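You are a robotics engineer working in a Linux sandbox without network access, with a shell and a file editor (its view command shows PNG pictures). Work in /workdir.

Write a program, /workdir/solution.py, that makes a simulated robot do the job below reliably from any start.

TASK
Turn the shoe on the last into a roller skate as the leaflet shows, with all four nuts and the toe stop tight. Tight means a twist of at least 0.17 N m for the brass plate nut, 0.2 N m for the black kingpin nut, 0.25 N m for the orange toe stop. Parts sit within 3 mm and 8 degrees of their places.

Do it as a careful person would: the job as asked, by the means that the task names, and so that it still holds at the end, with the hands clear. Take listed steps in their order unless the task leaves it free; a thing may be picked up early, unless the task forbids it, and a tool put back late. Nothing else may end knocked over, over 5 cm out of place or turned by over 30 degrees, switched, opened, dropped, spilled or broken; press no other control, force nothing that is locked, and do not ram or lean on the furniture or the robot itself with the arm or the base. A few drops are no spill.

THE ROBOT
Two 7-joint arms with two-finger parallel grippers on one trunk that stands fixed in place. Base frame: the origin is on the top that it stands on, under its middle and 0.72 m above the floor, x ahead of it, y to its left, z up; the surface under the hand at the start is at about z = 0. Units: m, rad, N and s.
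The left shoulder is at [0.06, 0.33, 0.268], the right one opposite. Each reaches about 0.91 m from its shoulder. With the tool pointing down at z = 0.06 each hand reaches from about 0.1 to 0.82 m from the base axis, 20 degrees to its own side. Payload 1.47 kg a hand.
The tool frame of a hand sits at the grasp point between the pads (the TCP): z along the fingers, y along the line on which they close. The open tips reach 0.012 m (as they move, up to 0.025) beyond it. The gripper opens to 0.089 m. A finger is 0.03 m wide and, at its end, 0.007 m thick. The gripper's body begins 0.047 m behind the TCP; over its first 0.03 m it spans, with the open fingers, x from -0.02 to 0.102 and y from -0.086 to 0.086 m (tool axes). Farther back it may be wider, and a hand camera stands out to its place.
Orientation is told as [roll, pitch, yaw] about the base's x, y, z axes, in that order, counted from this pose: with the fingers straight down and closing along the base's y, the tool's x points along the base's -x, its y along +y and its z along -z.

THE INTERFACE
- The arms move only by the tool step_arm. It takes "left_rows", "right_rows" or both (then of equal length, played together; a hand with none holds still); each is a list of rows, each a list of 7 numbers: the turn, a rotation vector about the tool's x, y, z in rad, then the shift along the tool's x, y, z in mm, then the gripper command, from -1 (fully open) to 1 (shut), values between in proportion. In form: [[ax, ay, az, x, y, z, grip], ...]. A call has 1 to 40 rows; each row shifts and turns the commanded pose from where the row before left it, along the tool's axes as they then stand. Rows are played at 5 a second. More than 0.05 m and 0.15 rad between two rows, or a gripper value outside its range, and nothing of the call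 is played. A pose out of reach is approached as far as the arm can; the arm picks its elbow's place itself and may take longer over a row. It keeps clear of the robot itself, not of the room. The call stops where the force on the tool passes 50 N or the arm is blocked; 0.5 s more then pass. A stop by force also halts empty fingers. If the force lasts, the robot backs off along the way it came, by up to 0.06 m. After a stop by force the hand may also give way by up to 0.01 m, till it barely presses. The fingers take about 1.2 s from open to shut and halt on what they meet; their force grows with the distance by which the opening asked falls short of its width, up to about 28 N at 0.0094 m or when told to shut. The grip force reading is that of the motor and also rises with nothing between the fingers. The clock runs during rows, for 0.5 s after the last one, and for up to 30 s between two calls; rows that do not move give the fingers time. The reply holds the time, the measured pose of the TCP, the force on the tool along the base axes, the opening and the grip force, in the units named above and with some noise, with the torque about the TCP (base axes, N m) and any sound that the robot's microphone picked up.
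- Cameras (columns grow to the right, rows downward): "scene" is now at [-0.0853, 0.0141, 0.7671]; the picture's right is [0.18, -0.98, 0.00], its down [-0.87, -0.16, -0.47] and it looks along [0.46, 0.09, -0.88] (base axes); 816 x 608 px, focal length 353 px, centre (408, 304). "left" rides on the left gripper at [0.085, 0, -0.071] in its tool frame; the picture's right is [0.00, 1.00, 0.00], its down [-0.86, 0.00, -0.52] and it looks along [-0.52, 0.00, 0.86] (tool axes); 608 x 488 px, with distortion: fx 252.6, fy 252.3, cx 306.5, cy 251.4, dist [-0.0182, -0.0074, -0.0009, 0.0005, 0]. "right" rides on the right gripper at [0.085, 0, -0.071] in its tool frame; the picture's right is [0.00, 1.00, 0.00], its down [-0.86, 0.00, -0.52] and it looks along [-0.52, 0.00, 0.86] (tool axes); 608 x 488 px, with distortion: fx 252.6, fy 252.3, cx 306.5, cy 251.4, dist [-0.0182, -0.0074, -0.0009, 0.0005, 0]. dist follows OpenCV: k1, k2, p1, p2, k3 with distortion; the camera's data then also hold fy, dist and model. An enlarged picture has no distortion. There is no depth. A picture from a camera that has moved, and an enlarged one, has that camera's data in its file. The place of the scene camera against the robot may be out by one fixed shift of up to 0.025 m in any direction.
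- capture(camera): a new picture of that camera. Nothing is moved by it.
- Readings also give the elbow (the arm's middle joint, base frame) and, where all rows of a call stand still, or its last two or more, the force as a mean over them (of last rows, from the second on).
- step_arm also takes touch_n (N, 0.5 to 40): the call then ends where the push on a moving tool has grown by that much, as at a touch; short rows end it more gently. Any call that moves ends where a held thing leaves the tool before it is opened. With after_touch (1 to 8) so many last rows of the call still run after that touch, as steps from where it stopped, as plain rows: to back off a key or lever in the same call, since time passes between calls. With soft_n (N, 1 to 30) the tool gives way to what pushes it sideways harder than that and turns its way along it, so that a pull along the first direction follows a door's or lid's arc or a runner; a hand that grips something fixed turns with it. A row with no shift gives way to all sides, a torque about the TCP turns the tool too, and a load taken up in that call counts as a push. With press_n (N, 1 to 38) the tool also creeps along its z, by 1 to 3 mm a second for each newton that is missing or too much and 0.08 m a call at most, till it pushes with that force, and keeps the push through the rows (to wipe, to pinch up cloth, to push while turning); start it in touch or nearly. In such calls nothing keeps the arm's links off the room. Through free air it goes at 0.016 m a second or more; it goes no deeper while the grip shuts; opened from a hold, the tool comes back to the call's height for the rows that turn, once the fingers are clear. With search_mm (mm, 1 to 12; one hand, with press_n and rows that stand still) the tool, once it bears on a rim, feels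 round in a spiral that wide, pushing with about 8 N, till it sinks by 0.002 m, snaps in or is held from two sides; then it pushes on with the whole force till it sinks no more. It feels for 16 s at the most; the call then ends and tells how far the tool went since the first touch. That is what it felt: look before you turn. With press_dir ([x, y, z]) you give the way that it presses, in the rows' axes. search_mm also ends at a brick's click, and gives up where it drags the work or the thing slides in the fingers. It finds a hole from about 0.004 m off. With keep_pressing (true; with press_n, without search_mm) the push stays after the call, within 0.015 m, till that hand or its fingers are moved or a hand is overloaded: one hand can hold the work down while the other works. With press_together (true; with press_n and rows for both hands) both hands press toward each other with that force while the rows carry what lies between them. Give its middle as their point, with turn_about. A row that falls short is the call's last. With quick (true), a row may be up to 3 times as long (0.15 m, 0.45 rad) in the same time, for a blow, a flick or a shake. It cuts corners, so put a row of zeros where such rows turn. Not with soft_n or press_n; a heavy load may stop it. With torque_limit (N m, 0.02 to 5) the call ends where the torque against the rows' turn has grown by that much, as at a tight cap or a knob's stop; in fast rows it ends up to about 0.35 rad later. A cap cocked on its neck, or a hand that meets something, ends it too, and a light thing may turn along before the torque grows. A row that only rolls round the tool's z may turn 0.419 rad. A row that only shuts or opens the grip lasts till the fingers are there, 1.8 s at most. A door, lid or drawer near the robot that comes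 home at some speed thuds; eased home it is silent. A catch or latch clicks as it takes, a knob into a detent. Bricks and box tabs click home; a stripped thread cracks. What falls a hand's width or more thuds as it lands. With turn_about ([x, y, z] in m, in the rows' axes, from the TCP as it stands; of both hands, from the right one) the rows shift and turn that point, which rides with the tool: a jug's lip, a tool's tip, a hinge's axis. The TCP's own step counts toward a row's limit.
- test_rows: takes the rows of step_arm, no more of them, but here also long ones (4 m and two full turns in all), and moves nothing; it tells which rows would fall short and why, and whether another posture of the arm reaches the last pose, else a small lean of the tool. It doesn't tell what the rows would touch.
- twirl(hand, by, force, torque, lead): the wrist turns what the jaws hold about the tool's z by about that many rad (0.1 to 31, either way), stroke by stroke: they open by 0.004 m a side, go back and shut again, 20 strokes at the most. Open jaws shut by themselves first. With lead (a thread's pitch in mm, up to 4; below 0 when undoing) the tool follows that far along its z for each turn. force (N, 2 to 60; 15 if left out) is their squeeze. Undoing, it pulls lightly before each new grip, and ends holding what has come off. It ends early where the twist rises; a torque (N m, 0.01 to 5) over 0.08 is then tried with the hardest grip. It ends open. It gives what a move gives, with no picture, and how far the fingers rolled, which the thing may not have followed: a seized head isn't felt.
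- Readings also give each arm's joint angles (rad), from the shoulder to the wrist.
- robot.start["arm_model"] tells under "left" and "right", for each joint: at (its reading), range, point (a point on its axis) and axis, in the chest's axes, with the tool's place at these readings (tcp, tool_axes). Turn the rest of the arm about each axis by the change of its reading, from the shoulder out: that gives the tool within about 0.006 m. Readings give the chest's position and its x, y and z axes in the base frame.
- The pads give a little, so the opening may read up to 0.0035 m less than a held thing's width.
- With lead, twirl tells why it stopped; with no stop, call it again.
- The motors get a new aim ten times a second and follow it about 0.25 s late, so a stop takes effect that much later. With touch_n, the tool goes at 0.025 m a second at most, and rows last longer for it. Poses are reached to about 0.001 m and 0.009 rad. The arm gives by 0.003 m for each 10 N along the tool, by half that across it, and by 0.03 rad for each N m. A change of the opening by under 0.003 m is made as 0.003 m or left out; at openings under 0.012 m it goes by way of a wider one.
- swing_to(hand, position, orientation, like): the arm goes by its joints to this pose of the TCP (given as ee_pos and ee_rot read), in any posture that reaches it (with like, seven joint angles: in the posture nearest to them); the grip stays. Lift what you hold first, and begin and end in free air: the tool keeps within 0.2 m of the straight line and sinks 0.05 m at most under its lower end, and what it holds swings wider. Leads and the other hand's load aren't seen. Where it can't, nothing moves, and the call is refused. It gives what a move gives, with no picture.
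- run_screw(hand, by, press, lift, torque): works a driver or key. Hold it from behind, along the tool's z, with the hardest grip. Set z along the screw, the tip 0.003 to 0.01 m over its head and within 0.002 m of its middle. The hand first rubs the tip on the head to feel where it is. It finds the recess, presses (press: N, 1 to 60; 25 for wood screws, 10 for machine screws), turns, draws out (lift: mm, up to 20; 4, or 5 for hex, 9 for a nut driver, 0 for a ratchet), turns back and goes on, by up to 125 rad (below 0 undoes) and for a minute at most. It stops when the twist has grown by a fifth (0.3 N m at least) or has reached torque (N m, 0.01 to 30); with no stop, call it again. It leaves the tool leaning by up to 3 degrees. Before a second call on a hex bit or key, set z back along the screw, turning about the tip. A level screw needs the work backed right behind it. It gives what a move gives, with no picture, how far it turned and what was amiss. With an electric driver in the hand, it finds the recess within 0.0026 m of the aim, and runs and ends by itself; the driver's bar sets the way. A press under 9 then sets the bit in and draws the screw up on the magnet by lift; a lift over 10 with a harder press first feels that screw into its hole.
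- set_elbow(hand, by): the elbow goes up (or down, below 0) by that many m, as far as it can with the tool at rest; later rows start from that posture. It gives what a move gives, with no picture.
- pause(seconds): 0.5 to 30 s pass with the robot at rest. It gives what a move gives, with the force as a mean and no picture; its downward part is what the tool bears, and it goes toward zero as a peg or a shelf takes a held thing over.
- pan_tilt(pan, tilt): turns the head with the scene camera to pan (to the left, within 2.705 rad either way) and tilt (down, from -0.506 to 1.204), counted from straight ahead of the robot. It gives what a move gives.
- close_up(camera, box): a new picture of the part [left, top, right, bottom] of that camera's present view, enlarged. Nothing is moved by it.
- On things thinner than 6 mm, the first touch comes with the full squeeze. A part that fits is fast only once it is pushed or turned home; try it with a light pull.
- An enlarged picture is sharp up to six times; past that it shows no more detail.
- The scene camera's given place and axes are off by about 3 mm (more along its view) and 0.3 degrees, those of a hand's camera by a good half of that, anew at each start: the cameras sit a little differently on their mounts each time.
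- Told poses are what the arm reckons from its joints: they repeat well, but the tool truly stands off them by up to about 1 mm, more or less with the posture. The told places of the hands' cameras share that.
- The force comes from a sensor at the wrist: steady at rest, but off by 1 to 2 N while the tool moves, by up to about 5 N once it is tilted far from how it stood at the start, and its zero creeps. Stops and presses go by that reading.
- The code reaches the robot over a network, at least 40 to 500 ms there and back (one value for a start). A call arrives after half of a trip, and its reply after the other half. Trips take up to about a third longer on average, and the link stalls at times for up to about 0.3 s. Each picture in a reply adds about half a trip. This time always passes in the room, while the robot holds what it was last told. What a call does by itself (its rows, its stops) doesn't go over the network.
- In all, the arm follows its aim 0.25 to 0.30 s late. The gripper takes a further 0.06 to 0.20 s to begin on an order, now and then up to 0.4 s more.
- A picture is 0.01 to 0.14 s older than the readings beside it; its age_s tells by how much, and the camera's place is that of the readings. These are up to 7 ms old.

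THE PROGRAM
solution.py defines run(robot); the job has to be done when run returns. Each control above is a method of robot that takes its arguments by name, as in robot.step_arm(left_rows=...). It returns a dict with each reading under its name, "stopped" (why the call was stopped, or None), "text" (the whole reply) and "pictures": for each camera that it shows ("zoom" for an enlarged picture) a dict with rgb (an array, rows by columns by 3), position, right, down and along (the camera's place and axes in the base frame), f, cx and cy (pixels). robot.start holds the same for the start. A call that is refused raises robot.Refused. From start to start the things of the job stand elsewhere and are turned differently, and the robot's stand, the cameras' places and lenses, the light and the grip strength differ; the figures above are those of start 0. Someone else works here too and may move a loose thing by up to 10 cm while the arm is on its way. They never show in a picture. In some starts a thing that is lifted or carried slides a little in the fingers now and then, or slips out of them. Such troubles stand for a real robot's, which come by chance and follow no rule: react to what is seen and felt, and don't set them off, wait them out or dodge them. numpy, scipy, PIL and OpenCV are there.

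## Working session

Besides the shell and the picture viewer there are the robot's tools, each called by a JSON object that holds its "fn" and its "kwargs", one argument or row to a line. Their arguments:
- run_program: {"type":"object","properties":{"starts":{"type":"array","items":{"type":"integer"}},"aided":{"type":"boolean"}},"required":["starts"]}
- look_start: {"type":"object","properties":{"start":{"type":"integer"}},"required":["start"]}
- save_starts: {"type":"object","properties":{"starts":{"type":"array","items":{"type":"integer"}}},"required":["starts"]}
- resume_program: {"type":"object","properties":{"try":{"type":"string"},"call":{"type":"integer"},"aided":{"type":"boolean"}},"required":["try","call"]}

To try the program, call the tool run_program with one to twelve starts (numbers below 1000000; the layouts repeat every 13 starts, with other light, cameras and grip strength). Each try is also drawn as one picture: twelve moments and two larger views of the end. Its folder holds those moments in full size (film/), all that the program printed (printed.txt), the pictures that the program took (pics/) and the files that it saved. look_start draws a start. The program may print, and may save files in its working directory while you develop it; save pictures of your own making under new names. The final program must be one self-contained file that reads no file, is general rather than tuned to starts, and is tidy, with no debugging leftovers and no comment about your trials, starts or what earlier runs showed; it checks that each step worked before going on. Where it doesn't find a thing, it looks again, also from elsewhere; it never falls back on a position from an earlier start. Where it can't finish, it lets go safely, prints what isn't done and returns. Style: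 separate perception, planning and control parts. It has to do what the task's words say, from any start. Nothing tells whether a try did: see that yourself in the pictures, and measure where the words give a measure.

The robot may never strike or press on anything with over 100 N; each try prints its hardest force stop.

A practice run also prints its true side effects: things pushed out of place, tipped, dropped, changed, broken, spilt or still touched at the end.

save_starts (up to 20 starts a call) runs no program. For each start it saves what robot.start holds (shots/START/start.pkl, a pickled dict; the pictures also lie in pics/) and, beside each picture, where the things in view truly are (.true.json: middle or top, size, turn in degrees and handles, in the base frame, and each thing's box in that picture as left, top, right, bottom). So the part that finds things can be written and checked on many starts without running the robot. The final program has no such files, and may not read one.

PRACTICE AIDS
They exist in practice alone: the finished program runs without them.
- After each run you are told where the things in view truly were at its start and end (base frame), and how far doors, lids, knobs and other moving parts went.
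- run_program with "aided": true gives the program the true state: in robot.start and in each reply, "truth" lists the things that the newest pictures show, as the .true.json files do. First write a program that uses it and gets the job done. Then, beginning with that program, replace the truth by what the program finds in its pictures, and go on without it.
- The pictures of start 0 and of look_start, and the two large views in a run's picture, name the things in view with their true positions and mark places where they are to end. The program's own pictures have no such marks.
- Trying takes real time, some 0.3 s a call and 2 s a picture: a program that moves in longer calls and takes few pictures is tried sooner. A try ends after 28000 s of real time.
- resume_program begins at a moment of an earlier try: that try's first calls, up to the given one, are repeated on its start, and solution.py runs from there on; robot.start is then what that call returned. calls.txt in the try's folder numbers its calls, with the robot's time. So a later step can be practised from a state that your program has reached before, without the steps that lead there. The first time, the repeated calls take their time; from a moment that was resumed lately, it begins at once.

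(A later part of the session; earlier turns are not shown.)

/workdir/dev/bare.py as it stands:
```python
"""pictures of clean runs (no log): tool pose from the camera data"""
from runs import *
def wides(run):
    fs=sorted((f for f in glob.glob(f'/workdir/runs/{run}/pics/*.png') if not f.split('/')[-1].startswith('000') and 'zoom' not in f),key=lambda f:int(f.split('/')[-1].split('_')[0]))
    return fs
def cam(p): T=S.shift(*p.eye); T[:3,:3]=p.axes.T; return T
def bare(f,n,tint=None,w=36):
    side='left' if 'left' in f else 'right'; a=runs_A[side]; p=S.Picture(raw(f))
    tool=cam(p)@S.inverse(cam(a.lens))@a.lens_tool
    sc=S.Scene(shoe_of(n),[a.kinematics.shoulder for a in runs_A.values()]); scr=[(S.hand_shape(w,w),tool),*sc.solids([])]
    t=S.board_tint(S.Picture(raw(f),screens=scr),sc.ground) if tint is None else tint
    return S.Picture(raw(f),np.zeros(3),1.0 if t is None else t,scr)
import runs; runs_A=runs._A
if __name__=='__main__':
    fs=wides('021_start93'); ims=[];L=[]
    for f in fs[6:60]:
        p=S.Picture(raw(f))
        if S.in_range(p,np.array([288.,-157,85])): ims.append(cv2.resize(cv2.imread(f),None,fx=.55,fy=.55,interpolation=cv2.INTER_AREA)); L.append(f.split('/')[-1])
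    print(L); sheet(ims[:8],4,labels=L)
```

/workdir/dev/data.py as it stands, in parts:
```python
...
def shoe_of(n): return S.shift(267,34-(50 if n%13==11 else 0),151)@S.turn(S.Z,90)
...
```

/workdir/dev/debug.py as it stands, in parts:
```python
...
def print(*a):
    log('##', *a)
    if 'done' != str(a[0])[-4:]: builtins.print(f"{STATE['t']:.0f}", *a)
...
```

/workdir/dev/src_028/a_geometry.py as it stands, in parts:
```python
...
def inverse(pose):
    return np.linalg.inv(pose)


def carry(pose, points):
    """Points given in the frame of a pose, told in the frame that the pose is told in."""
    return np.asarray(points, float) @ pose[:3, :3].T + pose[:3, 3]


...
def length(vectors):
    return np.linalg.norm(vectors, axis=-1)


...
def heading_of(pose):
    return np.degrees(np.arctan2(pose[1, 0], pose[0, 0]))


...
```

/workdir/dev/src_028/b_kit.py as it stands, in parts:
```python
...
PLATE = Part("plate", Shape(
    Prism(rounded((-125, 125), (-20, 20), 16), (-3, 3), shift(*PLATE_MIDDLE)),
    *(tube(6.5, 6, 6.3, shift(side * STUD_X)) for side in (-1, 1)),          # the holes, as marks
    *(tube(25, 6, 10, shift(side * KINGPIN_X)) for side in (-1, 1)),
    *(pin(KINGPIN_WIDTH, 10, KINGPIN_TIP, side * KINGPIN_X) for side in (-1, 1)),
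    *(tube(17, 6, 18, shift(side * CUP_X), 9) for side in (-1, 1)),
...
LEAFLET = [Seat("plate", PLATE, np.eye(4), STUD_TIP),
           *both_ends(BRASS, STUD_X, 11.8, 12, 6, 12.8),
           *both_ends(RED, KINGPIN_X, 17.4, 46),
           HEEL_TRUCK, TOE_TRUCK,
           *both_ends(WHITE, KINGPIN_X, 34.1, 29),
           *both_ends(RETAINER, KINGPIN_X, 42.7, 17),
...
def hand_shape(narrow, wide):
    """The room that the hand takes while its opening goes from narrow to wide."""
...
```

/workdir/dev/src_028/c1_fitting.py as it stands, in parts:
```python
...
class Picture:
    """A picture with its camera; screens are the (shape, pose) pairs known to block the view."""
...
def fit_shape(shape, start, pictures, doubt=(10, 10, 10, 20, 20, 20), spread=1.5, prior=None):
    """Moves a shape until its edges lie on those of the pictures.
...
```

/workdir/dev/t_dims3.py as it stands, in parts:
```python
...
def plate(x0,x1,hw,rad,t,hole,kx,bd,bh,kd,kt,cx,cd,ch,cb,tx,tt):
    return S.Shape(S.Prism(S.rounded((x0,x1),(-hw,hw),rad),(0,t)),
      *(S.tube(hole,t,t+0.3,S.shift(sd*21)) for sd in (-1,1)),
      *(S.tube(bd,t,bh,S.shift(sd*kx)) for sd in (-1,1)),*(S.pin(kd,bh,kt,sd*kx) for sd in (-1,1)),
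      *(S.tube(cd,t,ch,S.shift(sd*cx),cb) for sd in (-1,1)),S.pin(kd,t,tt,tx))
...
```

{"fn": "run_program", "kwargs": {
  "starts": [115,116,117,118,119,120,121,122,124,125,126,127]
}}

```text
start 115: the program ran to its end; ended at 1417 s after 733 calls; force stops 0; side effects: none; picture: runs/028_start115/film.png
truly, at the start (base frame, m): blue skate plate middle [0.412, 0.003, 0.049], turned 90.0 degrees; red truck cushion middle [0.196, 0.307, 0.017], turned 35.0 degrees; skate truck middle [0.217, -0.189, 0.035], turned -88.0 degrees; white truck cushion middle [0.275, 0.438, 0.011], turned 0.0 degrees; cushion retainer middle [0.287, 0.319, 0.021], turned 90.0 degrees; red truck cushion middle [0.456, 0.272, 0.017], turned 19.0 degrees; skate truck middle [0.284, -0.284, 0.035], turned -75.0 degrees; white truck cushion middle [0.341, 0.192, 0.017], turned 145.0 degrees; cushion retainer middle [0.287, 0.381, 0.021], turned 90.0 degrees; green toe spacer middle [0.452, -0.367, 0.016], turned 43.0 degrees; brass plate nut middle [0.205, 0.246, 0.017], turned -174.0 degrees; black kingpin nut middle [0.353, 0.238, 0.017], turned 141.0 degrees; brass plate nut middle [0.195, 0.204, 0.017], turned 168.0 degrees; black kingpin nut middle [0.284, 0.188, 0.017], turned -131.0 degrees; orange toe stop middle [0.381, -0.419, 0.027], turned -99.0 degrees; skate shoe middle [0.267, 0.0, 0.09], turned 90.0 degrees
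truly, at the end (base frame, m): blue skate plate middle [0.268, 0.007, 0.179], turned 90.0 degrees; red truck cushion middle [0.267, -0.075, 0.168], turned -11.0 degrees; skate truck middle [0.268, 0.06, 0.186], turned 90.0 degrees; white truck cushion middle [0.267, -0.074, 0.185], turned 84.0 degrees; cushion retainer middle [0.267, -0.074, 0.194], turned -1.0 degrees; red truck cushion middle [0.268, 0.042, 0.168], turned 19.0 degrees; skate truck middle [0.268, -0.093, 0.186], turned -90.0 degrees; white truck cushion middle [0.268, 0.042, 0.185], turned -54.0 degrees; cushion retainer middle [0.268, 0.042, 0.194], turned 178.0 degrees; green toe spacer middle [0.267, 0.113, 0.161], turned 55.0 degrees; brass plate nut middle [0.267, 0.005, 0.162], turned 161.0 degrees; black kingpin nut middle [0.268, -0.074, 0.203], turned 134.0 degrees; brass plate nut middle [0.267, -0.037, 0.162], turned 157.0 degrees; black kingpin nut middle [0.268, 0.042, 0.203], turned -104.0 degrees; orange toe stop middle [0.268, 0.114, 0.182], turned -110.0 degrees
plate: done
brass nut at the heel: done
brass nut at the toe: done
red cushion at the heel: done
red cushion at the toe: done
truck at the heel: done
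truck at the toe: done
white cushion at the heel: done
white cushion at the toe: done
retainer at the heel: done
retainer at the toe: done
black nut at the heel: the black nut left the fingers
black nut at the heel: done
black nut at the toe: done
green spacer: done
toe stop: done

start 116: the program ran to its end; ended at 1565 s after 683 calls; force stops 0; side effects: none; picture: runs/028_start116/film.png
truly, at the start (base frame, m): blue skate plate middle [0.412, 0.053, 0.049], turned 90.0 degrees; red truck cushion middle [0.36, 0.029, 0.017], turned -32.0 degrees; skate truck middle [0.222, -0.208, 0.035], turned -125.0 degrees; white truck cushion middle [0.464, 0.433, 0.017], turned -76.0 degrees; cushion retainer middle [0.287, 0.369, 0.021], turned 90.0 degrees; red truck cushion middle [0.253, 0.248, 0.017], turned 138.0 degrees; skate truck middle [0.415, -0.396, 0.025], turned 90.0 degrees; white truck cushion middle [0.197, 0.323, 0.017], turned -170.0 degrees; cushion retainer middle [0.287, 0.431, 0.021], turned 90.0 degrees; green toe spacer middle [0.465, -0.089, 0.016], turned 48.0 degrees; brass plate nut middle [0.22, 0.443, 0.017], turned -48.0 degrees; black kingpin nut middle [0.35, 0.414, 0.017], turned -87.0 degrees; brass plate nut middle [0.371, 0.315, 0.017], turned -81.0 degrees; black kingpin nut middle [0.199, 0.236, 0.017], turned -132.0 degrees; orange toe stop middle [0.461, -0.261, 0.027], turned -93.0 degrees; skate shoe middle [0.267, 0.05, 0.09], turned 90.0 degrees
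truly, at the end (base frame, m): blue skate plate middle [0.265, 0.058, 0.179], turned 90.0 degrees; red truck cushion middle [0.266, -0.023, 0.168], turned 44.0 degrees; skate truck middle [0.265, -0.042, 0.186], turned -90.0 degrees; white truck cushion middle [0.265, 0.093, 0.185], turned -78.0 degrees; cushion retainer middle [0.265, -0.022, 0.194], turned -2.0 degrees; red truck cushion middle [0.265, 0.094, 0.168], turned 149.0 degrees; skate truck middle [0.265, 0.112, 0.186], turned 89.0 degrees; white truck cushion middle [0.266, -0.022, 0.185], turned 126.0 degrees; cushion retainer middle [0.265, 0.093, 0.194], turned -3.0 degrees; green toe spacer middle [0.266, 0.164, 0.161], turned 18.0 degrees; brass plate nut middle [0.265, 0.056, 0.162], turned -29.0 degrees; black kingpin nut middle [0.265, 0.093, 0.203], turned -99.0 degrees; brass plate nut middle [0.265, 0.014, 0.162], turned -93.0 degrees; black kingpin nut middle [0.266, -0.023, 0.203], turned -94.0 degrees; orange toe stop middle [0.265, 0.165, 0.182], turned -105.0 degrees
plate: done
brass nut at the heel: done
brass nut at the toe: done
red cushion at the heel: done
red cushion at the toe: done
truck at the heel: done
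truck at the toe: the truck is no longer where it was seen
truck at the toe: done
truck at the heel: done
white cushion at the heel: done
white cushion at the toe: done
retainer at the heel: done
retainer at the toe: done
black nut at the heel: done
black nut at the toe: done
green spacer: done
toe stop: done

start 117: the program ran to its end; ended at 1328 s after 745 calls; force stops 0; side effects: none; picture: runs/028_start117/film.png
truly, at the start (base frame, m): blue skate plate middle [0.412, 0.053, 0.049], turned 90.0 degrees; red truck cushion middle [0.221, 0.477, 0.012], turned -29.0 degrees; skate truck middle [0.369, -0.18, 0.035], turned 179.0 degrees; white truck cushion middle [0.347, 0.223, 0.017], turned -102.0 degrees; cushion retainer middle [0.287, 0.369, 0.021], turned 90.0 degrees; red truck cushion middle [0.346, 0.457, 0.017], turned 14.0 degrees; skate truck middle [0.438, -0.351, 0.033], turned -87.0 degrees; white truck cushion middle [0.36, 0.132, 0.017], turned -119.0 degrees; cushion retainer middle [0.287, 0.431, 0.021], turned 90.0 degrees; green toe spacer middle [0.454, -0.178, 0.016], turned 37.0 degrees; brass plate nut middle [0.221, 0.366, 0.017], turned -152.0 degrees; black kingpin nut middle [0.285, 0.313, 0.017], turned -151.0 degrees; brass plate nut middle [0.175, 0.22, 0.017], turned -104.0 degrees; black kingpin nut middle [0.28, 0.228, 0.017], turned -38.0 degrees; orange toe stop middle [0.24, -0.265, 0.027], turned 165.0 degrees; skate shoe middle [0.267, 0.05, 0.09], turned 90.0 degrees
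truly, at the end (base frame, m): blue skate plate middle [0.27, 0.057, 0.179], turned 90.0 degrees; red truck cushion middle [0.271, 0.092, 0.168], turned -56.0 degrees; skate truck middle [0.27, -0.043, 0.186], turned -90.0 degrees; white truck cushion middle [0.27, -0.024, 0.185], turned -26.0 degrees; cushion retainer middle [0.27, -0.024, 0.194], turned -2.0 degrees; red truck cushion middle [0.27, -0.024, 0.168], turned 73.0 degrees; skate truck middle [0.27, 0.112, 0.186], turned 90.0 degrees; white truck cushion middle [0.269, 0.092, 0.185], turned -28.0 degrees; cushion retainer middle [0.27, 0.092, 0.194], turned -2.0 degrees; green toe spacer middle [0.271, 0.164, 0.161], turned 37.0 degrees; brass plate nut middle [0.269, 0.013, 0.162], turned -165.0 degrees; black kingpin nut middle [0.27, -0.024, 0.203], turned -163.0 degrees; brass plate nut middle [0.269, 0.055, 0.162], turned -131.0 degrees; black kingpin nut middle [0.27, 0.092, 0.203], turned -47.0 degrees; orange toe stop middle [0.27, 0.164, 0.182], turned 153.0 degrees
plate: done
brass nut at the heel: done
brass nut at the toe: done
red cushion at the heel: done
red cushion at the toe: the jaws did not get the red cushion
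red cushion at the toe: the red cushion is no longer where it was seen
red cushion at the toe: done
truck at the heel: done
truck at the toe: done
white cushion at the heel: done
white cushion at the toe: done
retainer at the heel: done
retainer at the toe: done
black nut at the heel: done
black nut at the toe: done
green spacer: done
toe stop: done

start 118: the program ran to its end; ended at 1138 s after 639 calls; force stops 0; side effects: none; picture: runs/028_start118/film.png
truly, at the start (base frame, m): blue skate plate middle [0.412, 0.053, 0.049], turned 90.0 degrees; red truck cushion middle [0.332, 0.435, 0.017], turned -45.0 degrees; skate truck middle [0.201, -0.2, 0.035], turned 10.0 degrees; white truck cushion middle [0.474, 0.014, 0.012], turned -125.0 degrees; cushion retainer middle [0.287, 0.369, 0.021], turned 90.0 degrees; red truck cushion middle [0.477, 0.36, 0.011], turned 82.0 degrees; skate truck middle [0.269, -0.357, 0.038], turned -65.0 degrees; white truck cushion middle [0.181, 0.292, 0.017], turned 139.0 degrees; cushion retainer middle [0.287, 0.431, 0.021], turned 90.0 degrees; green toe spacer middle [0.455, -0.201, 0.016], turned 135.0 degrees; brass plate nut middle [0.36, 0.18, 0.017], turned -64.0 degrees; black kingpin nut middle [0.474, 0.238, 0.013], turned 90.0 degrees; brass plate nut middle [0.364, 0.297, 0.017], turned -96.0 degrees; black kingpin nut middle [0.18, 0.238, 0.017], turned -19.0 degrees; orange toe stop middle [0.388, -0.34, 0.027], turned -66.0 degrees; skate shoe middle [0.267, 0.05, 0.09], turned 90.0 degrees
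truly, at the end (base frame, m): blue skate plate middle [0.266, 0.055, 0.179], turned 92.0 degrees; red truck cushion middle [0.269, -0.025, 0.168], turned -122.0 degrees; skate truck middle [0.269, -0.045, 0.186], turned -90.0 degrees; white truck cushion middle [0.269, -0.026, 0.185], turned -155.0 degrees; cushion retainer middle [0.269, -0.026, 0.194], turned 60.0 degrees; red truck cushion middle [0.264, 0.091, 0.168], turned 155.0 degrees; skate truck middle [0.264, 0.11, 0.186], turned 91.0 degrees; white truck cushion middle [0.264, 0.09, 0.185], turned -133.0 degrees; cushion retainer middle [0.265, 0.09, 0.194], turned -35.0 degrees; green toe spacer middle [0.262, 0.162, 0.161], turned 137.0 degrees; brass plate nut middle [0.267, 0.012, 0.162], turned -69.0 degrees; black kingpin nut middle [0.264, 0.09, 0.203], turned 85.0 degrees; brass plate nut middle [0.266, 0.054, 0.162], turned -73.0 degrees; black kingpin nut middle [0.269, -0.026, 0.203], turned -24.0 degrees; orange toe stop middle [0.261, 0.162, 0.182], turned -75.0 degrees
plate: done
brass nut at the heel: done
brass nut at the toe: done
red cushion at the heel: done
red cushion at the toe: done
truck at the heel: done
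truck at the toe: done
white cushion at the heel: done
white cushion at the toe: done
retainer at the heel: done
retainer at the toe: done
black nut at the heel: done
black nut at the toe: done
green spacer: done
toe stop: done

start 119: the program ran to its end; ended at 1316 s after 640 calls; force stops 0; side effects: none; picture: runs/028_start119/film.png
truly, at the start (base frame, m): blue skate plate middle [0.412, 0.053, 0.049], turned 90.0 degrees; red truck cushion middle [0.203, 0.292, 0.017], turned 139.0 degrees; skate truck middle [0.272, -0.181, 0.038], turned 90.0 degrees; white truck cushion middle [0.459, 0.281, 0.017], turned 137.0 degrees; cushion retainer middle [0.287, 0.369, 0.021], turned 90.0 degrees; red truck cushion middle [0.24, 0.396, 0.017], turned 64.0 degrees; skate truck middle [0.298, -0.359, 0.034], turned 91.0 degrees; white truck cushion middle [0.332, 0.369, 0.017], turned 19.0 degrees; cushion retainer middle [0.287, 0.431, 0.021], turned 90.0 degrees; green toe spacer middle [0.184, -0.127, 0.016], turned 84.0 degrees; brass plate nut middle [0.364, 0.484, 0.01], turned 179.0 degrees; black kingpin nut middle [0.385, 0.23, 0.017], turned 37.0 degrees; brass plate nut middle [0.431, 0.406, 0.017], turned -152.0 degrees; black kingpin nut middle [0.442, 0.349, 0.017], turned -121.0 degrees; orange toe stop middle [0.42, -0.362, 0.027], turned -30.0 degrees; skate shoe middle [0.267, 0.05, 0.09], turned 90.0 degrees
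truly, at the end (base frame, m): blue skate plate middle [0.266, 0.056, 0.179], turned 91.0 degrees; red truck cushion middle [0.265, 0.091, 0.168], turned 79.0 degrees; skate truck middle [0.268, -0.044, 0.186], turned -90.0 degrees; white truck cushion middle [0.266, 0.092, 0.185], turned -178.0 degrees; cushion retainer middle [0.266, -0.025, 0.194], turned 180.0 degrees; red truck cushion middle [0.266, -0.025, 0.168], turned 139.0 degrees; skate truck middle [0.265, 0.11, 0.186], turned 90.0 degrees; white truck cushion middle [0.266, -0.025, 0.185], turned -72.0 degrees; cushion retainer middle [0.265, 0.091, 0.194], turned -1.0 degrees; green toe spacer middle [0.264, 0.164, 0.161], turned 70.0 degrees; brass plate nut middle [0.266, 0.054, 0.162], turned 98.0 degrees; black kingpin nut middle [0.267, -0.025, 0.203], turned 34.0 degrees; brass plate nut middle [0.266, 0.012, 0.162], turned 168.0 degrees; black kingpin nut middle [0.265, 0.091, 0.203], turned -128.0 degrees; orange toe stop middle [0.264, 0.163, 0.182], turned -40.0 degrees
plate: done
brass nut at the heel: done
brass nut at the toe: done
red cushion at the heel: done
red cushion at the toe: done
truck at the heel: done
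truck at the toe: done
white cushion at the heel: done
white cushion at the toe: done
retainer at the heel: done
retainer at the toe: done
black nut at the heel: done
black nut at the toe: done
green spacer: done
toe stop: done

start 120: the program ran to its end; ended at 1168 s after 634 calls; force stops 0; side effects: none; picture: runs/028_start120/film.png
truly, at the start (base frame, m): blue skate plate middle [0.412, 0.053, 0.049], turned 90.0 degrees; red truck cushion middle [0.231, 0.384, 0.017], turned 168.0 degrees; skate truck middle [0.314, -0.264, 0.035], turned 11.0 degrees; white truck cushion middle [0.415, 0.449, 0.017], turned -154.0 degrees; cushion retainer middle [0.287, 0.369, 0.021], turned 90.0 degrees; red truck cushion middle [0.464, 0.175, 0.017], turned -41.0 degrees; skate truck middle [0.222, -0.313, 0.035], turned 174.0 degrees; white truck cushion middle [0.434, 0.226, 0.017], turned -105.0 degrees; cushion retainer middle [0.287, 0.431, 0.021], turned 90.0 degrees; green toe spacer middle [0.211, -0.216, 0.016], turned -35.0 degrees; brass plate nut middle [0.36, 0.347, 0.017], turned 76.0 degrees; black kingpin nut middle [0.176, 0.311, 0.017], turned -5.0 degrees; brass plate nut middle [0.463, -0.033, 0.017], turned -171.0 degrees; black kingpin nut middle [0.402, 0.372, 0.017], turned -161.0 degrees; orange toe stop middle [0.296, -0.156, 0.027], turned 86.0 degrees; skate shoe middle [0.267, 0.05, 0.09], turned 90.0 degrees
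truly, at the end (base frame, m): blue skate plate middle [0.266, 0.058, 0.179], turned 90.0 degrees; red truck cushion middle [0.266, -0.022, 0.168], turned -118.0 degrees; skate truck middle [0.267, -0.042, 0.186], turned -90.0 degrees; white truck cushion middle [0.267, -0.023, 0.185], turned 97.0 degrees; cushion retainer middle [0.266, 0.094, 0.194], turned 178.0 degrees; red truck cushion middle [0.266, 0.094, 0.168], turned -38.0 degrees; skate truck middle [0.266, 0.112, 0.186], turned 90.0 degrees; white truck cushion middle [0.266, 0.094, 0.185], turned -30.0 degrees; cushion retainer middle [0.266, -0.023, 0.194], turned 179.0 degrees; green toe spacer middle [0.266, 0.164, 0.161], turned -49.0 degrees; brass plate nut middle [0.266, 0.013, 0.162], turned 54.0 degrees; black kingpin nut middle [0.266, -0.023, 0.203], turned -26.0 degrees; brass plate nut middle [0.266, 0.055, 0.162], turned 177.0 degrees; black kingpin nut middle [0.266, 0.093, 0.203], turned -168.0 degrees; orange toe stop middle [0.266, 0.165, 0.182], turned 90.0 degrees
plate: done
brass nut at the heel: done
brass nut at the toe: done
red cushion at the heel: done
red cushion at the toe: done
truck at the heel: done
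truck at the toe: done
white cushion at the heel: done
white cushion at the toe: done
retainer at the heel: done
retainer at the toe: done
black nut at the heel: done
black nut at the toe: done
green spacer: done
toe stop: done

start 121: the program ran to its end; ended at 1134 s after 631 calls; force stops 0; side effects: none; picture: runs/028_start121/film.png
truly, at the start (base frame, m): blue skate plate middle [0.412, 0.053, 0.049], turned 90.0 degrees; red truck cushion middle [0.364, 0.195, 0.017], turned -160.0 degrees; skate truck middle [0.205, -0.18, 0.035], turned 139.0 degrees; white truck cushion middle [0.331, 0.3, 0.017], turned -46.0 degrees; cushion retainer middle [0.287, 0.369, 0.021], turned 90.0 degrees; red truck cushion middle [0.463, 0.16, 0.017], turned -174.0 degrees; skate truck middle [0.335, -0.381, 0.031], turned 117.0 degrees; white truck cushion middle [0.213, 0.251, 0.017], turned 51.0 degrees; cushion retainer middle [0.287, 0.431, 0.021], turned 90.0 degrees; green toe spacer middle [0.303, -0.241, 0.016], turned 133.0 degrees; brass plate nut middle [0.183, 0.322, 0.017], turned 24.0 degrees; black kingpin nut middle [0.373, 0.401, 0.017], turned 7.0 degrees; brass plate nut middle [0.228, 0.307, 0.017], turned 118.0 degrees; black kingpin nut middle [0.396, 0.468, 0.017], turned -110.0 degrees; orange toe stop middle [0.442, -0.287, 0.027], turned 62.0 degrees; skate shoe middle [0.267, 0.05, 0.09], turned 90.0 degrees
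truly, at the end (base frame, m): blue skate plate middle [0.268, 0.056, 0.179], turned 91.0 degrees; red truck cushion middle [0.268, 0.09, 0.168], turned -114.0 degrees; skate truck middle [0.267, 0.11, 0.186], turned 90.0 degrees; white truck cushion middle [0.268, 0.091, 0.185], turned 72.0 degrees; cushion retainer middle [0.269, -0.026, 0.194], turned 0.0 degrees; red truck cushion middle [0.268, -0.025, 0.168], turned -143.0 degrees; skate truck middle [0.268, -0.044, 0.186], turned -90.0 degrees; white truck cushion middle [0.268, -0.026, 0.185], turned -161.0 degrees; cushion retainer middle [0.267, 0.09, 0.194], turned -2.0 degrees; green toe spacer middle [0.267, 0.163, 0.161], turned 119.0 degrees; brass plate nut middle [0.267, 0.012, 0.162], turned 27.0 degrees; black kingpin nut middle [0.268, -0.025, 0.203], turned 1.0 degrees; brass plate nut middle [0.267, 0.054, 0.162], turned 107.0 degrees; black kingpin nut middle [0.267, 0.091, 0.203], turned -121.0 degrees; orange toe stop middle [0.266, 0.163, 0.182], turned 36.0 degrees
plate: done
brass nut at the heel: done
brass nut at the toe: done
red cushion at the heel: done
red cushion at the toe: done
truck at the heel: done
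truck at the toe: done
white cushion at the heel: the jaws did not get the white cushion
white cushion at the heel: done
white cushion at the toe: done
retainer at the heel: done
retainer at the toe: done
black nut at the heel: done
black nut at the toe: done
green spacer: done
toe stop: done

start 122: the program ran to its end; ended at 1147 s after 664 calls; force stops 0; side effects: none; picture: runs/028_start122/film.png
truly, at the start (base frame, m): blue skate plate middle [0.412, 0.053, 0.049], turned 90.0 degrees; red truck cushion middle [0.484, 0.393, 0.011], turned 85.0 degrees; skate truck middle [0.258, -0.171, 0.035], turned -45.0 degrees; white truck cushion middle [0.175, 0.102, 0.017], turned -7.0 degrees; cushion retainer middle [0.287, 0.369, 0.021], turned 90.0 degrees; red truck cushion middle [0.235, 0.478, 0.012], turned -112.0 degrees; skate truck middle [0.355, -0.399, 0.025], turned 92.0 degrees; white truck cushion middle [0.371, 0.258, 0.017], turned -6.0 degrees; cushion retainer middle [0.287, 0.431, 0.021], turned 90.0 degrees; green toe spacer middle [0.378, -0.154, 0.016], turned 128.0 degrees; brass plate nut middle [0.477, 0.074, 0.011], turned -100.0 degrees; black kingpin nut middle [0.264, 0.319, 0.017], turned 77.0 degrees; brass plate nut middle [0.426, 0.456, 0.017], turned 7.0 degrees; black kingpin nut middle [0.431, 0.228, 0.017], turned 18.0 degrees; orange toe stop middle [0.215, -0.321, 0.027], turned 149.0 degrees; skate shoe middle [0.267, 0.05, 0.09], turned 90.0 degrees
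truly, at the end (base frame, m): blue skate plate middle [0.265, 0.056, 0.179], turned 90.0 degrees; red truck cushion middle [0.266, -0.025, 0.168], turned 56.0 degrees; skate truck middle [0.266, -0.044, 0.186], turned -90.0 degrees; white truck cushion middle [0.265, 0.09, 0.185], turned 84.0 degrees; cushion retainer middle [0.266, -0.025, 0.194], turned -2.0 degrees; red truck cushion middle [0.265, 0.091, 0.168], turned -106.0 degrees; skate truck middle [0.266, 0.11, 0.186], turned 90.0 degrees; white truck cushion middle [0.266, -0.025, 0.185], turned -8.0 degrees; cushion retainer middle [0.265, 0.091, 0.194], turned -1.0 degrees; green toe spacer middle [0.265, 0.162, 0.161], turned 128.0 degrees; brass plate nut middle [0.266, 0.054, 0.162], turned -89.0 degrees; black kingpin nut middle [0.265, 0.091, 0.203], turned 70.0 degrees; brass plate nut middle [0.266, 0.012, 0.162], turned 28.0 degrees; black kingpin nut middle [0.265, -0.025, 0.203], turned 9.0 degrees; orange toe stop middle [0.265, 0.163, 0.182], turned 138.0 degrees
plate: done
brass nut at the heel: done
brass nut at the toe: done
red cushion at the heel: done
red cushion at the toe: done
truck at the heel: done
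truck at the toe: done
white cushion at the heel: done
white cushion at the toe: done
retainer at the heel: done
retainer at the toe: done
black nut at the heel: done
black nut at the toe: done
green spacer: done
toe stop: done

start 124: the program ran to its end; ended at 1426 s after 720 calls; force stops 0; side effects: none; picture: runs/028_start124/film.png
truly, at the start (base frame, m): blue skate plate middle [0.412, 0.053, 0.049], turned 90.0 degrees; red truck cushion middle [0.407, 0.468, 0.017], turned 80.0 degrees; skate truck middle [0.23, -0.335, 0.036], turned -93.0 degrees; white truck cushion middle [0.403, 0.27, 0.017], turned -134.0 degrees; cushion retainer middle [0.287, 0.369, 0.021], turned 90.0 degrees; red truck cushion middle [0.241, 0.434, 0.017], turned 77.0 degrees; skate truck middle [0.4, -0.377, 0.032], turned 112.0 degrees; white truck cushion middle [0.198, 0.277, 0.017], turned 29.0 degrees; cushion retainer middle [0.287, 0.431, 0.021], turned 90.0 degrees; green toe spacer middle [0.308, -0.141, 0.016], turned 101.0 degrees; brass plate nut middle [0.456, 0.18, 0.017], turned 92.0 degrees; black kingpin nut middle [0.458, 0.413, 0.017], turned -122.0 degrees; brass plate nut middle [0.172, 0.195, 0.017], turned -104.0 degrees; black kingpin nut middle [0.315, 0.266, 0.017], turned -126.0 degrees; orange toe stop middle [0.381, -0.236, 0.027], turned 118.0 degrees; skate shoe middle [0.267, 0.05, 0.09], turned 90.0 degrees
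truly, at the end (base frame, m): blue skate plate middle [0.269, 0.058, 0.179], turned 90.0 degrees; red truck cushion middle [0.27, -0.023, 0.168], turned 139.0 degrees; skate truck middle [0.27, -0.042, 0.186], turned -91.0 degrees; white truck cushion middle [0.27, 0.092, 0.185], turned 161.0 degrees; cushion retainer middle [0.269, 0.093, 0.194], turned 179.0 degrees; red truck cushion middle [0.269, 0.093, 0.168], turned 137.0 degrees; skate truck middle [0.27, 0.112, 0.186], turned 90.0 degrees; white truck cushion middle [0.27, -0.024, 0.185], turned 130.0 degrees; cushion retainer middle [0.27, -0.024, 0.194], turned 178.0 degrees; green toe spacer middle [0.27, 0.164, 0.161], turned 145.0 degrees; brass plate nut middle [0.269, 0.014, 0.162], turned 83.0 degrees; black kingpin nut middle [0.269, -0.023, 0.203], turned 173.0 degrees; brass plate nut middle [0.269, 0.056, 0.162], turned -70.0 degrees; black kingpin nut middle [0.269, 0.093, 0.203], turned -134.0 degrees; orange toe stop middle [0.269, 0.165, 0.182], turned 77.0 degrees
plate: done
brass nut at the heel: done
brass nut at the toe: done
red cushion at the heel: done
red cushion at the toe: done
truck at the heel: done
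truck at the toe: done
white cushion at the heel: the jaws did not get the white cushion
white cushion at the heel: done
white cushion at the toe: the white cushion is no longer where it was seen
white cushion at the toe: done
retainer at the heel: done
retainer at the toe: done
black nut at the heel: done
black nut at the toe: done
green spacer: done
toe stop: done

start 125: the program ran to its end; ended at 1196 s after 664 calls; force stops 0; side effects: none; picture: runs/028_start125/film.png
truly, at the start (base frame, m): blue skate plate middle [0.412, 0.053, 0.049], turned 90.0 degrees; red truck cushion middle [0.173, -0.043, 0.017], turned 35.0 degrees; skate truck middle [0.327, -0.143, 0.035], turned -105.0 degrees; white truck cushion middle [0.262, 0.304, 0.017], turned 14.0 degrees; cushion retainer middle [0.287, 0.369, 0.021], turned 90.0 degrees; red truck cushion middle [0.248, 0.397, 0.017], turned 76.0 degrees; skate truck middle [0.379, -0.32, 0.035], turned -27.0 degrees; white truck cushion middle [0.222, 0.468, 0.017], turned -151.0 degrees; cushion retainer middle [0.287, 0.431, 0.021], turned 90.0 degrees; green toe spacer middle [0.279, -0.269, 0.016], turned -135.0 degrees; brass plate nut middle [0.451, 0.386, 0.017], turned -73.0 degrees; black kingpin nut middle [0.177, 0.261, 0.017], turned 26.0 degrees; brass plate nut middle [0.176, 0.154, 0.017], turned 12.0 degrees; black kingpin nut middle [0.478, 0.209, 0.012], turned -90.0 degrees; orange toe stop middle [0.241, -0.436, 0.016], turned 135.0 degrees; skate shoe middle [0.267, 0.05, 0.09], turned 90.0 degrees
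truly, at the end (base frame, m): blue skate plate middle [0.268, 0.058, 0.179], turned 90.0 degrees; red truck cushion middle [0.269, 0.093, 0.168], turned 122.0 degrees; skate truck middle [0.267, -0.041, 0.186], turned -91.0 degrees; white truck cushion middle [0.268, 0.094, 0.185], turned 54.0 degrees; cushion retainer middle [0.268, -0.023, 0.194], turned -25.0 degrees; red truck cushion middle [0.268, -0.023, 0.168], turned -4.0 degrees; skate truck middle [0.269, 0.113, 0.186], turned 89.0 degrees; white truck cushion middle [0.268, -0.023, 0.185], turned 178.0 degrees; cushion retainer middle [0.269, 0.093, 0.194], turned -1.0 degrees; green toe spacer middle [0.269, 0.165, 0.161], turned -151.0 degrees; brass plate nut middle [0.267, 0.014, 0.162], turned -83.0 degrees; black kingpin nut middle [0.267, -0.023, 0.203], turned 16.0 degrees; brass plate nut middle [0.268, 0.056, 0.162], turned 3.0 degrees; black kingpin nut middle [0.268, 0.093, 0.203], turned -63.0 degrees; orange toe stop middle [0.268, 0.165, 0.182], turned 115.0 degrees
plate: done
brass nut at the heel: done
brass nut at the toe: done
red cushion at the heel: done
red cushion at the toe: done
truck at the heel: done
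truck at the toe: done
white cushion at the heel: done
white cushion at the toe: done
retainer at the heel: done
retainer at the toe: done
black nut at the heel: done
black nut at the toe: done
green spacer: done
toe stop: done

start 126: the program ran to its end; ended at 1208 s after 652 calls; force stops 0; side effects: none; picture: runs/028_start126/film.png
truly, at the start (base frame, m): blue skate plate middle [0.412, 0.053, 0.049], turned 90.0 degrees; red truck cushion middle [0.337, 0.432, 0.017], turned 79.0 degrees; skate truck middle [0.207, -0.207, 0.035], turned -133.0 degrees; white truck cushion middle [0.461, 0.31, 0.017], turned -166.0 degrees; cushion retainer middle [0.287, 0.369, 0.021], turned 90.0 degrees; red truck cushion middle [0.284, 0.305, 0.017], turned -31.0 degrees; skate truck middle [0.316, -0.332, 0.035], turned 1.0 degrees; white truck cushion middle [0.182, 0.231, 0.017], turned -22.0 degrees; cushion retainer middle [0.287, 0.431, 0.021], turned 90.0 degrees; green toe spacer middle [0.241, -0.321, 0.016], turned -156.0 degrees; brass plate nut middle [0.304, 0.232, 0.017], turned 35.0 degrees; black kingpin nut middle [0.211, 0.421, 0.017], turned 61.0 degrees; brass plate nut middle [0.477, 0.141, 0.011], turned -169.0 degrees; black kingpin nut middle [0.216, 0.302, 0.017], turned -97.0 degrees; orange toe stop middle [0.347, -0.161, 0.027], turned 90.0 degrees; skate shoe middle [0.267, 0.05, 0.09], turned 90.0 degrees
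truly, at the end (base frame, m): blue skate plate middle [0.27, 0.056, 0.179], turned 90.0 degrees; red truck cushion middle [0.269, 0.091, 0.168], turned 34.0 degrees; skate truck middle [0.27, 0.11, 0.186], turned 90.0 degrees; white truck cushion middle [0.27, -0.025, 0.185], turned 175.0 degrees; cushion retainer middle [0.27, 0.091, 0.194], turned -2.0 degrees; red truck cushion middle [0.27, -0.025, 0.168], turned -48.0 degrees; skate truck middle [0.27, -0.044, 0.186], turned -91.0 degrees; white truck cushion middle [0.27, 0.09, 0.185], turned 142.0 degrees; cushion retainer middle [0.27, -0.025, 0.194], turned -28.0 degrees; green toe spacer middle [0.27, 0.162, 0.161], turned 162.0 degrees; brass plate nut middle [0.269, 0.012, 0.162], turned 13.0 degrees; black kingpin nut middle [0.269, 0.091, 0.203], turned 52.0 degrees; brass plate nut middle [0.269, 0.054, 0.162], turned -153.0 degrees; black kingpin nut middle [0.27, -0.025, 0.203], turned -103.0 degrees; orange toe stop middle [0.269, 0.163, 0.182], turned 79.0 degrees
plate: done
brass nut at the heel: done
brass nut at the toe: done
red cushion at the heel: done
red cushion at the toe: done
truck at the heel: done
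truck at the toe: done
white cushion at the heel: done
white cushion at the toe: done
retainer at the heel: done
retainer at the toe: done
black nut at the heel: done
black nut at the toe: done
green spacer: done
toe stop: done

start 127: the program ran to its end; ended at 1324 s after 712 calls; force stops 0; side effects: none; picture: runs/028_start127/film.png
truly, at the start (base frame, m): blue skate plate middle [0.412, 0.053, 0.049], turned 90.0 degrees; red truck cushion middle [0.44, 0.305, 0.017], turned 88.0 degrees; skate truck middle [0.193, -0.179, 0.035], turned -9.0 degrees; white truck cushion middle [0.221, 0.358, 0.017], turned 144.0 degrees; cushion retainer middle [0.287, 0.369, 0.021], turned 90.0 degrees; red truck cushion middle [0.39, 0.398, 0.017], turned -78.0 degrees; skate truck middle [0.39, -0.288, 0.035], turned -93.0 degrees; white truck cushion middle [0.201, 0.432, 0.017], turned -60.0 degrees; cushion retainer middle [0.287, 0.431, 0.021], turned 90.0 degrees; green toe spacer middle [0.305, -0.179, 0.016], turned 141.0 degrees; brass plate nut middle [0.463, 0.238, 0.017], turned 2.0 degrees; black kingpin nut middle [0.404, 0.463, 0.017], turned -151.0 degrees; brass plate nut middle [0.462, 0.369, 0.017], turned 178.0 degrees; black kingpin nut middle [0.387, 0.283, 0.017], turned -166.0 degrees; orange toe stop middle [0.372, -0.122, 0.027], turned -170.0 degrees; skate shoe middle [0.267, 0.05, 0.09], turned 90.0 degrees
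truly, at the end (base frame, m): blue skate plate middle [0.267, 0.055, 0.179], turned 92.0 degrees; red truck cushion middle [0.27, -0.027, 0.168], turned 149.0 degrees; skate truck middle [0.264, 0.109, 0.186], turned 92.0 degrees; white truck cushion middle [0.266, 0.09, 0.185], turned 61.0 degrees; cushion retainer middle [0.27, -0.027, 0.194], turned -82.0 degrees; red truck cushion middle [0.266, 0.089, 0.168], turned -76.0 degrees; skate truck middle [0.27, -0.046, 0.186], turned -88.0 degrees; white truck cushion middle [0.27, -0.027, 0.185], turned -57.0 degrees; cushion retainer middle [0.266, 0.09, 0.194], turned -40.0 degrees; green toe spacer middle [0.263, 0.161, 0.161], turned 135.0 degrees; brass plate nut middle [0.268, 0.053, 0.162], turned -51.0 degrees; black kingpin nut middle [0.265, 0.09, 0.203], turned -155.0 degrees; brass plate nut middle [0.268, 0.011, 0.162], turned -161.0 degrees; black kingpin nut middle [0.27, -0.026, 0.203], turned -169.0 degrees; orange toe stop middle [0.263, 0.162, 0.182], turned -180.0 degrees
plate: done
brass nut at the heel: done
brass nut at the toe: done
red cushion at the heel: done
red cushion at the toe: done
truck at the heel: done
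truck at the toe: done
white cushion at the heel: done
white cushion at the toe: done
retainer at the heel: done
retainer at the toe: done
black nut at the heel: done
black nut at the toe: done
green spacer: done
toe stop: done
```

View /workdir/runs/028_start118/film.png

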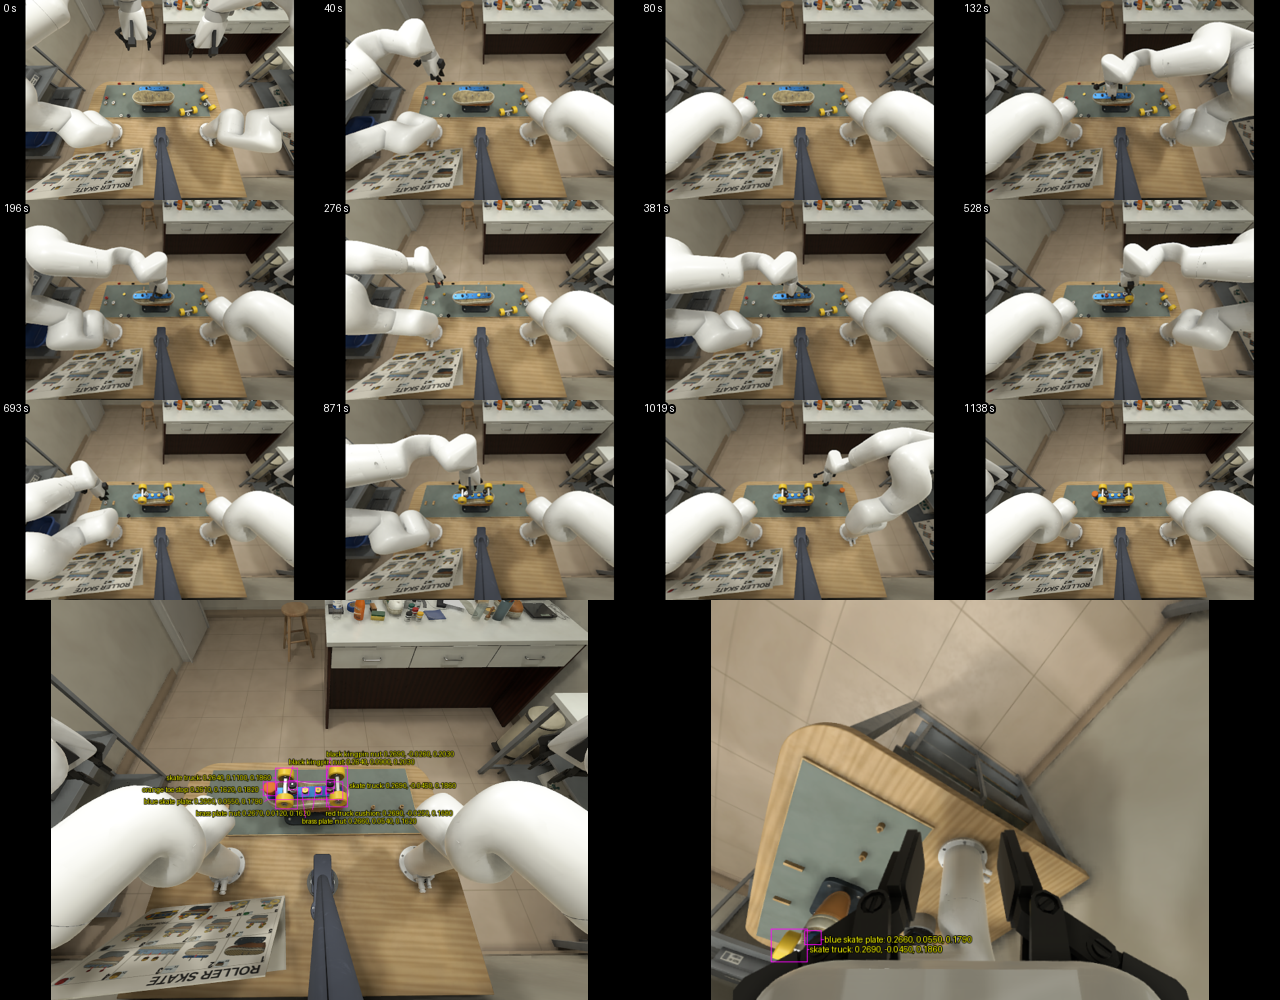

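```bash
cd /workdir; grep -n "def find_sole" -A22 src/c2_finding.py; grep -n "def fit_shape" -A8 src/c1_fitting.py; ls runs/028_start118/film; grep -h "skate shoe" runs/0{17,18,19,20}*/log.txt 2>/dev/null | head -2
```

```text
51:def find_sole(picture, middle, reach):
52-    """The best match for the rim of the sole, however it is turned."""
53-    poses = [shift(*middle[:2], SOLE_TOP) @ turn(Z, yaw) for yaw in range(0, 360, 6)]
54-    fits = [fit_shape(SOLE, fit.pose, [picture], (30, 30, 0.1, 0.1, 0.1, 10), 4)
55-            for fit in search_shape(SOLE, poses, picture, reach, 3.0)[:6]]
56-    return max(fits, key=lambda fit: fit.quality)
57-
58-
59-def find_studs(picture, shoe):
60-    """The shoe's pose by its two studs, near an expected one."""
61-    poses = [shoe @ turn(Z, yaw) @ shift(z=z) for yaw in (-2, 0, 2) for z in (-3.5, 0, 3.5)]
62-    start = search_shape(STUDS, poses, picture, 12, 0.4)[0].pose
63-    return fit_shape(STUDS, start, [picture], (10, 10, 10, 0.02, 0.02, 5), 0.8, prior=shoe)
64-
65-
66-def calibrate(sightings):
67-    """From (tool, shoe as seen) pairs: the shoe's pose, the camera's error in the tool's frame,
68-    and how far the sightings disagree."""
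69-    matrix = np.vstack([np.c_[X, Y, -tool[:3, :3]] for tool, _ in sightings])
70-    seen = np.concatenate([place_of(shoe) - SOLE_TOP * Z for _, shoe in sightings])
71-    answer = np.linalg.lstsq(matrix, seen, rcond=None)[0]
72-    along = sum(shoe[:3, 0] for _, shoe in sightings) * (1, 1, 0)
73-    return shift(*answer[:2], SOLE_TOP) @ aligning(X, along), answer[2:], np.abs(matrix @ answer - seen).max()
102:def fit_shape(shape, start, pictures, doubt=(10, 10, 10, 20, 20, 20), spread=1.5, prior=None):
103-    """Moves a shape until its edges lie on those of the pictures.
104-
105-    doubt tells how far the prior pose may be out, along (mm) and about (degrees) its own axes;
106-    spread tells how far the start's edges may be off (mm).
107-    """
108-    prior = start if prior is None else prior
109-    firmness = np.diag(1 / np.r_[doubt[:3], np.radians(doubt[3:])] ** 2)
110-    grain = [max(0.3, 0.7 * length(place_of(start) - picture.eye) / picture.focal[0]) for picture in pictures]
00_0s.png
01_40s.png
02_80s.png
03_132s.png
04_196s.png
05_276s.png
06_381s.png
07_528s.png
08_693s.png
09_871s.png
10_1019s.png
11_1138s.png
```

```bash
cd /workdir/dev; cat > t_end.py <<'E'
from bare import *
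np.set_printoptions(precision=1,suppress=True,linewidth=190)
for run in sys.argv[1:]:
    n=int(run.split('start')[1]); shoe=shoe_of(n%13); out=[]
    pics=[]
    for f in wides(run):
        side='left' if 'left' in f else 'right'; a=runs_A[side]; p=S.Picture(raw(f)) if abs(json.load(open(f[:-4]+'.json'))['position'][2]-0.332)<0.004 else None
        if p is None: continue
        tool=cam(p)@S.inverse(cam(a.lens))@a.lens_tool
        if S.length(tool[:3,3]-S.carry(shoe,(22,0,110)))<8: pics.append((f,tool))
    for name,pair in (('first',pics[:2]),('last',pics[-2:])):
        seats=S.LEAFLET[:1] if name=='first' else S.LEAFLET[:13]
        parts=[(s.part.shape,shoe@s.pose) for s in seats]
        sole=[];plate=[]
        for f,tool in pair:
            hand=(S.hand_shape(34,34),tool)
            sole.append(S.Picture(raw(f),np.zeros(3),1.0,[hand,*parts])); plate.append(S.Picture(raw(f),np.zeros(3),1.0,[hand,*parts[1:]]))
        a=S.fit_shape(S.SOLE,shoe,sole,(5,5,2,.3,.3,3),3); b=S.fit_shape(S.PLATE.shape,shoe,plate,(5,5,2,.3,.3,3),2.5)
        rel=S.inverse(a.pose)@b.pose
        out.append(f"{name}: sole {S.heading_of(a.pose):.1f} q{a.quality:.2f} plate {S.heading_of(b.pose):.1f} q{b.quality:.2f} rel {S.heading_of(rel):.1f} toe {(S.carry(rel,(129,0,0))-(129,0,0))[:2]}")
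    print(n,len(pics),' | '.join(out),flush=True)
E
export OMP_NUM_THREADS=1; python3 t_end.py 028_start11{5,6,7,8,9} 028_start120 > /tmp/e1.txt 2>&1 & python3 t_end.py 028_start12{1,2,4,5,6,7} 026_start111 > /tmp/e2.txt 2>&1; wait; cat /tmp/e1.txt /tmp/e2.txt
```

```text
115 12 first: sole 89.8 q0.50 plate 90.0 q0.53 rel 0.2 toe [ 0.6 -2. ] | last: sole 90.5 q0.49 plate 90.0 q0.68 rel -0.5 toe [ 2.7 -1.9]
116 14 first: sole 90.0 q0.56 plate 89.9 q0.59 rel -0.1 toe [-0.4  0.1] | last: sole 89.5 q0.37 plate 89.9 q0.47 rel 0.4 toe [0.4 1.9]
117 14 first: sole 89.1 q0.49 plate 89.6 q0.54 rel 0.5 toe [1.3 0.7] | last: sole 90.8 q0.37 plate 90.2 q0.51 rel -0.6 toe [ 0.1 -6.8]
118 10 first: sole 89.6 q0.58 plate 90.1 q0.47 rel 0.4 toe [-0.8  1.5] | last: sole 90.3 q0.47 plate 92.3 q0.58 rel 2.0 toe [0.4 4.3]
119 10 first: sole 89.6 q0.62 plate 89.9 q0.39 rel 0.3 toe [-0.1  0.3] | last: sole 89.9 q0.50 plate 90.9 q0.48 rel 1.0 toe [1.8 3. ]
120 10 first: sole 89.0 q0.55 plate 90.1 q0.68 rel 1.1 toe [1.3 2.1] | last: sole 89.6 q0.55 plate 90.7 q0.59 rel 1.2 toe [3.2 3.4]
121 12 first: sole 89.3 q0.52 plate 89.8 q0.69 rel 0.4 toe [ 0.8 -0.7] | last: sole 90.5 q0.41 plate 90.6 q0.66 rel 0.2 toe [-1.6 -0.6]
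122 10 first: sole 90.0 q0.49 plate 89.7 q0.48 rel -0.3 toe [-0.6 -2.3] | last: sole 89.8 q0.52 plate 89.6 q0.48 rel -0.2 toe [0.1 1.1]
124 14 first: sole 90.3 q0.44 plate 89.7 q0.46 rel -0.6 toe [-0.9 -3.3] | last: sole 91.2 q0.47 plate 90.2 q0.43 rel -1.0 toe [ 1.8 -3.6]
125 10 first: sole 90.0 q0.48 plate 89.9 q0.33 rel -0.1 toe [0.4 1.1] | last: sole 89.9 q0.50 plate 89.9 q0.64 rel 0.0 toe [0.1 0. ]
126 10 first: sole 89.8 q0.58 plate 89.4 q0.47 rel -0.4 toe [-0.6  0.4] | last: sole 90.0 q0.52 plate 90.2 q0.52 rel 0.2 toe [ 0.9 -2.1]
127 10 first: sole 90.4 q0.40 plate 89.8 q0.64 rel -0.6 toe [-0.9 -1. ] | last: sole 89.2 q0.43 plate 92.1 q0.64 rel 2.9 toe [2.1 6. ]
111 10 first: sole 89.2 q0.47 plate 89.9 q0.69 rel 0.8 toe [1.4 0.2] | last: sole 90.3 q0.47 plate 92.4 q0.63 rel 2.1 toe [-4.2  0.7]
```

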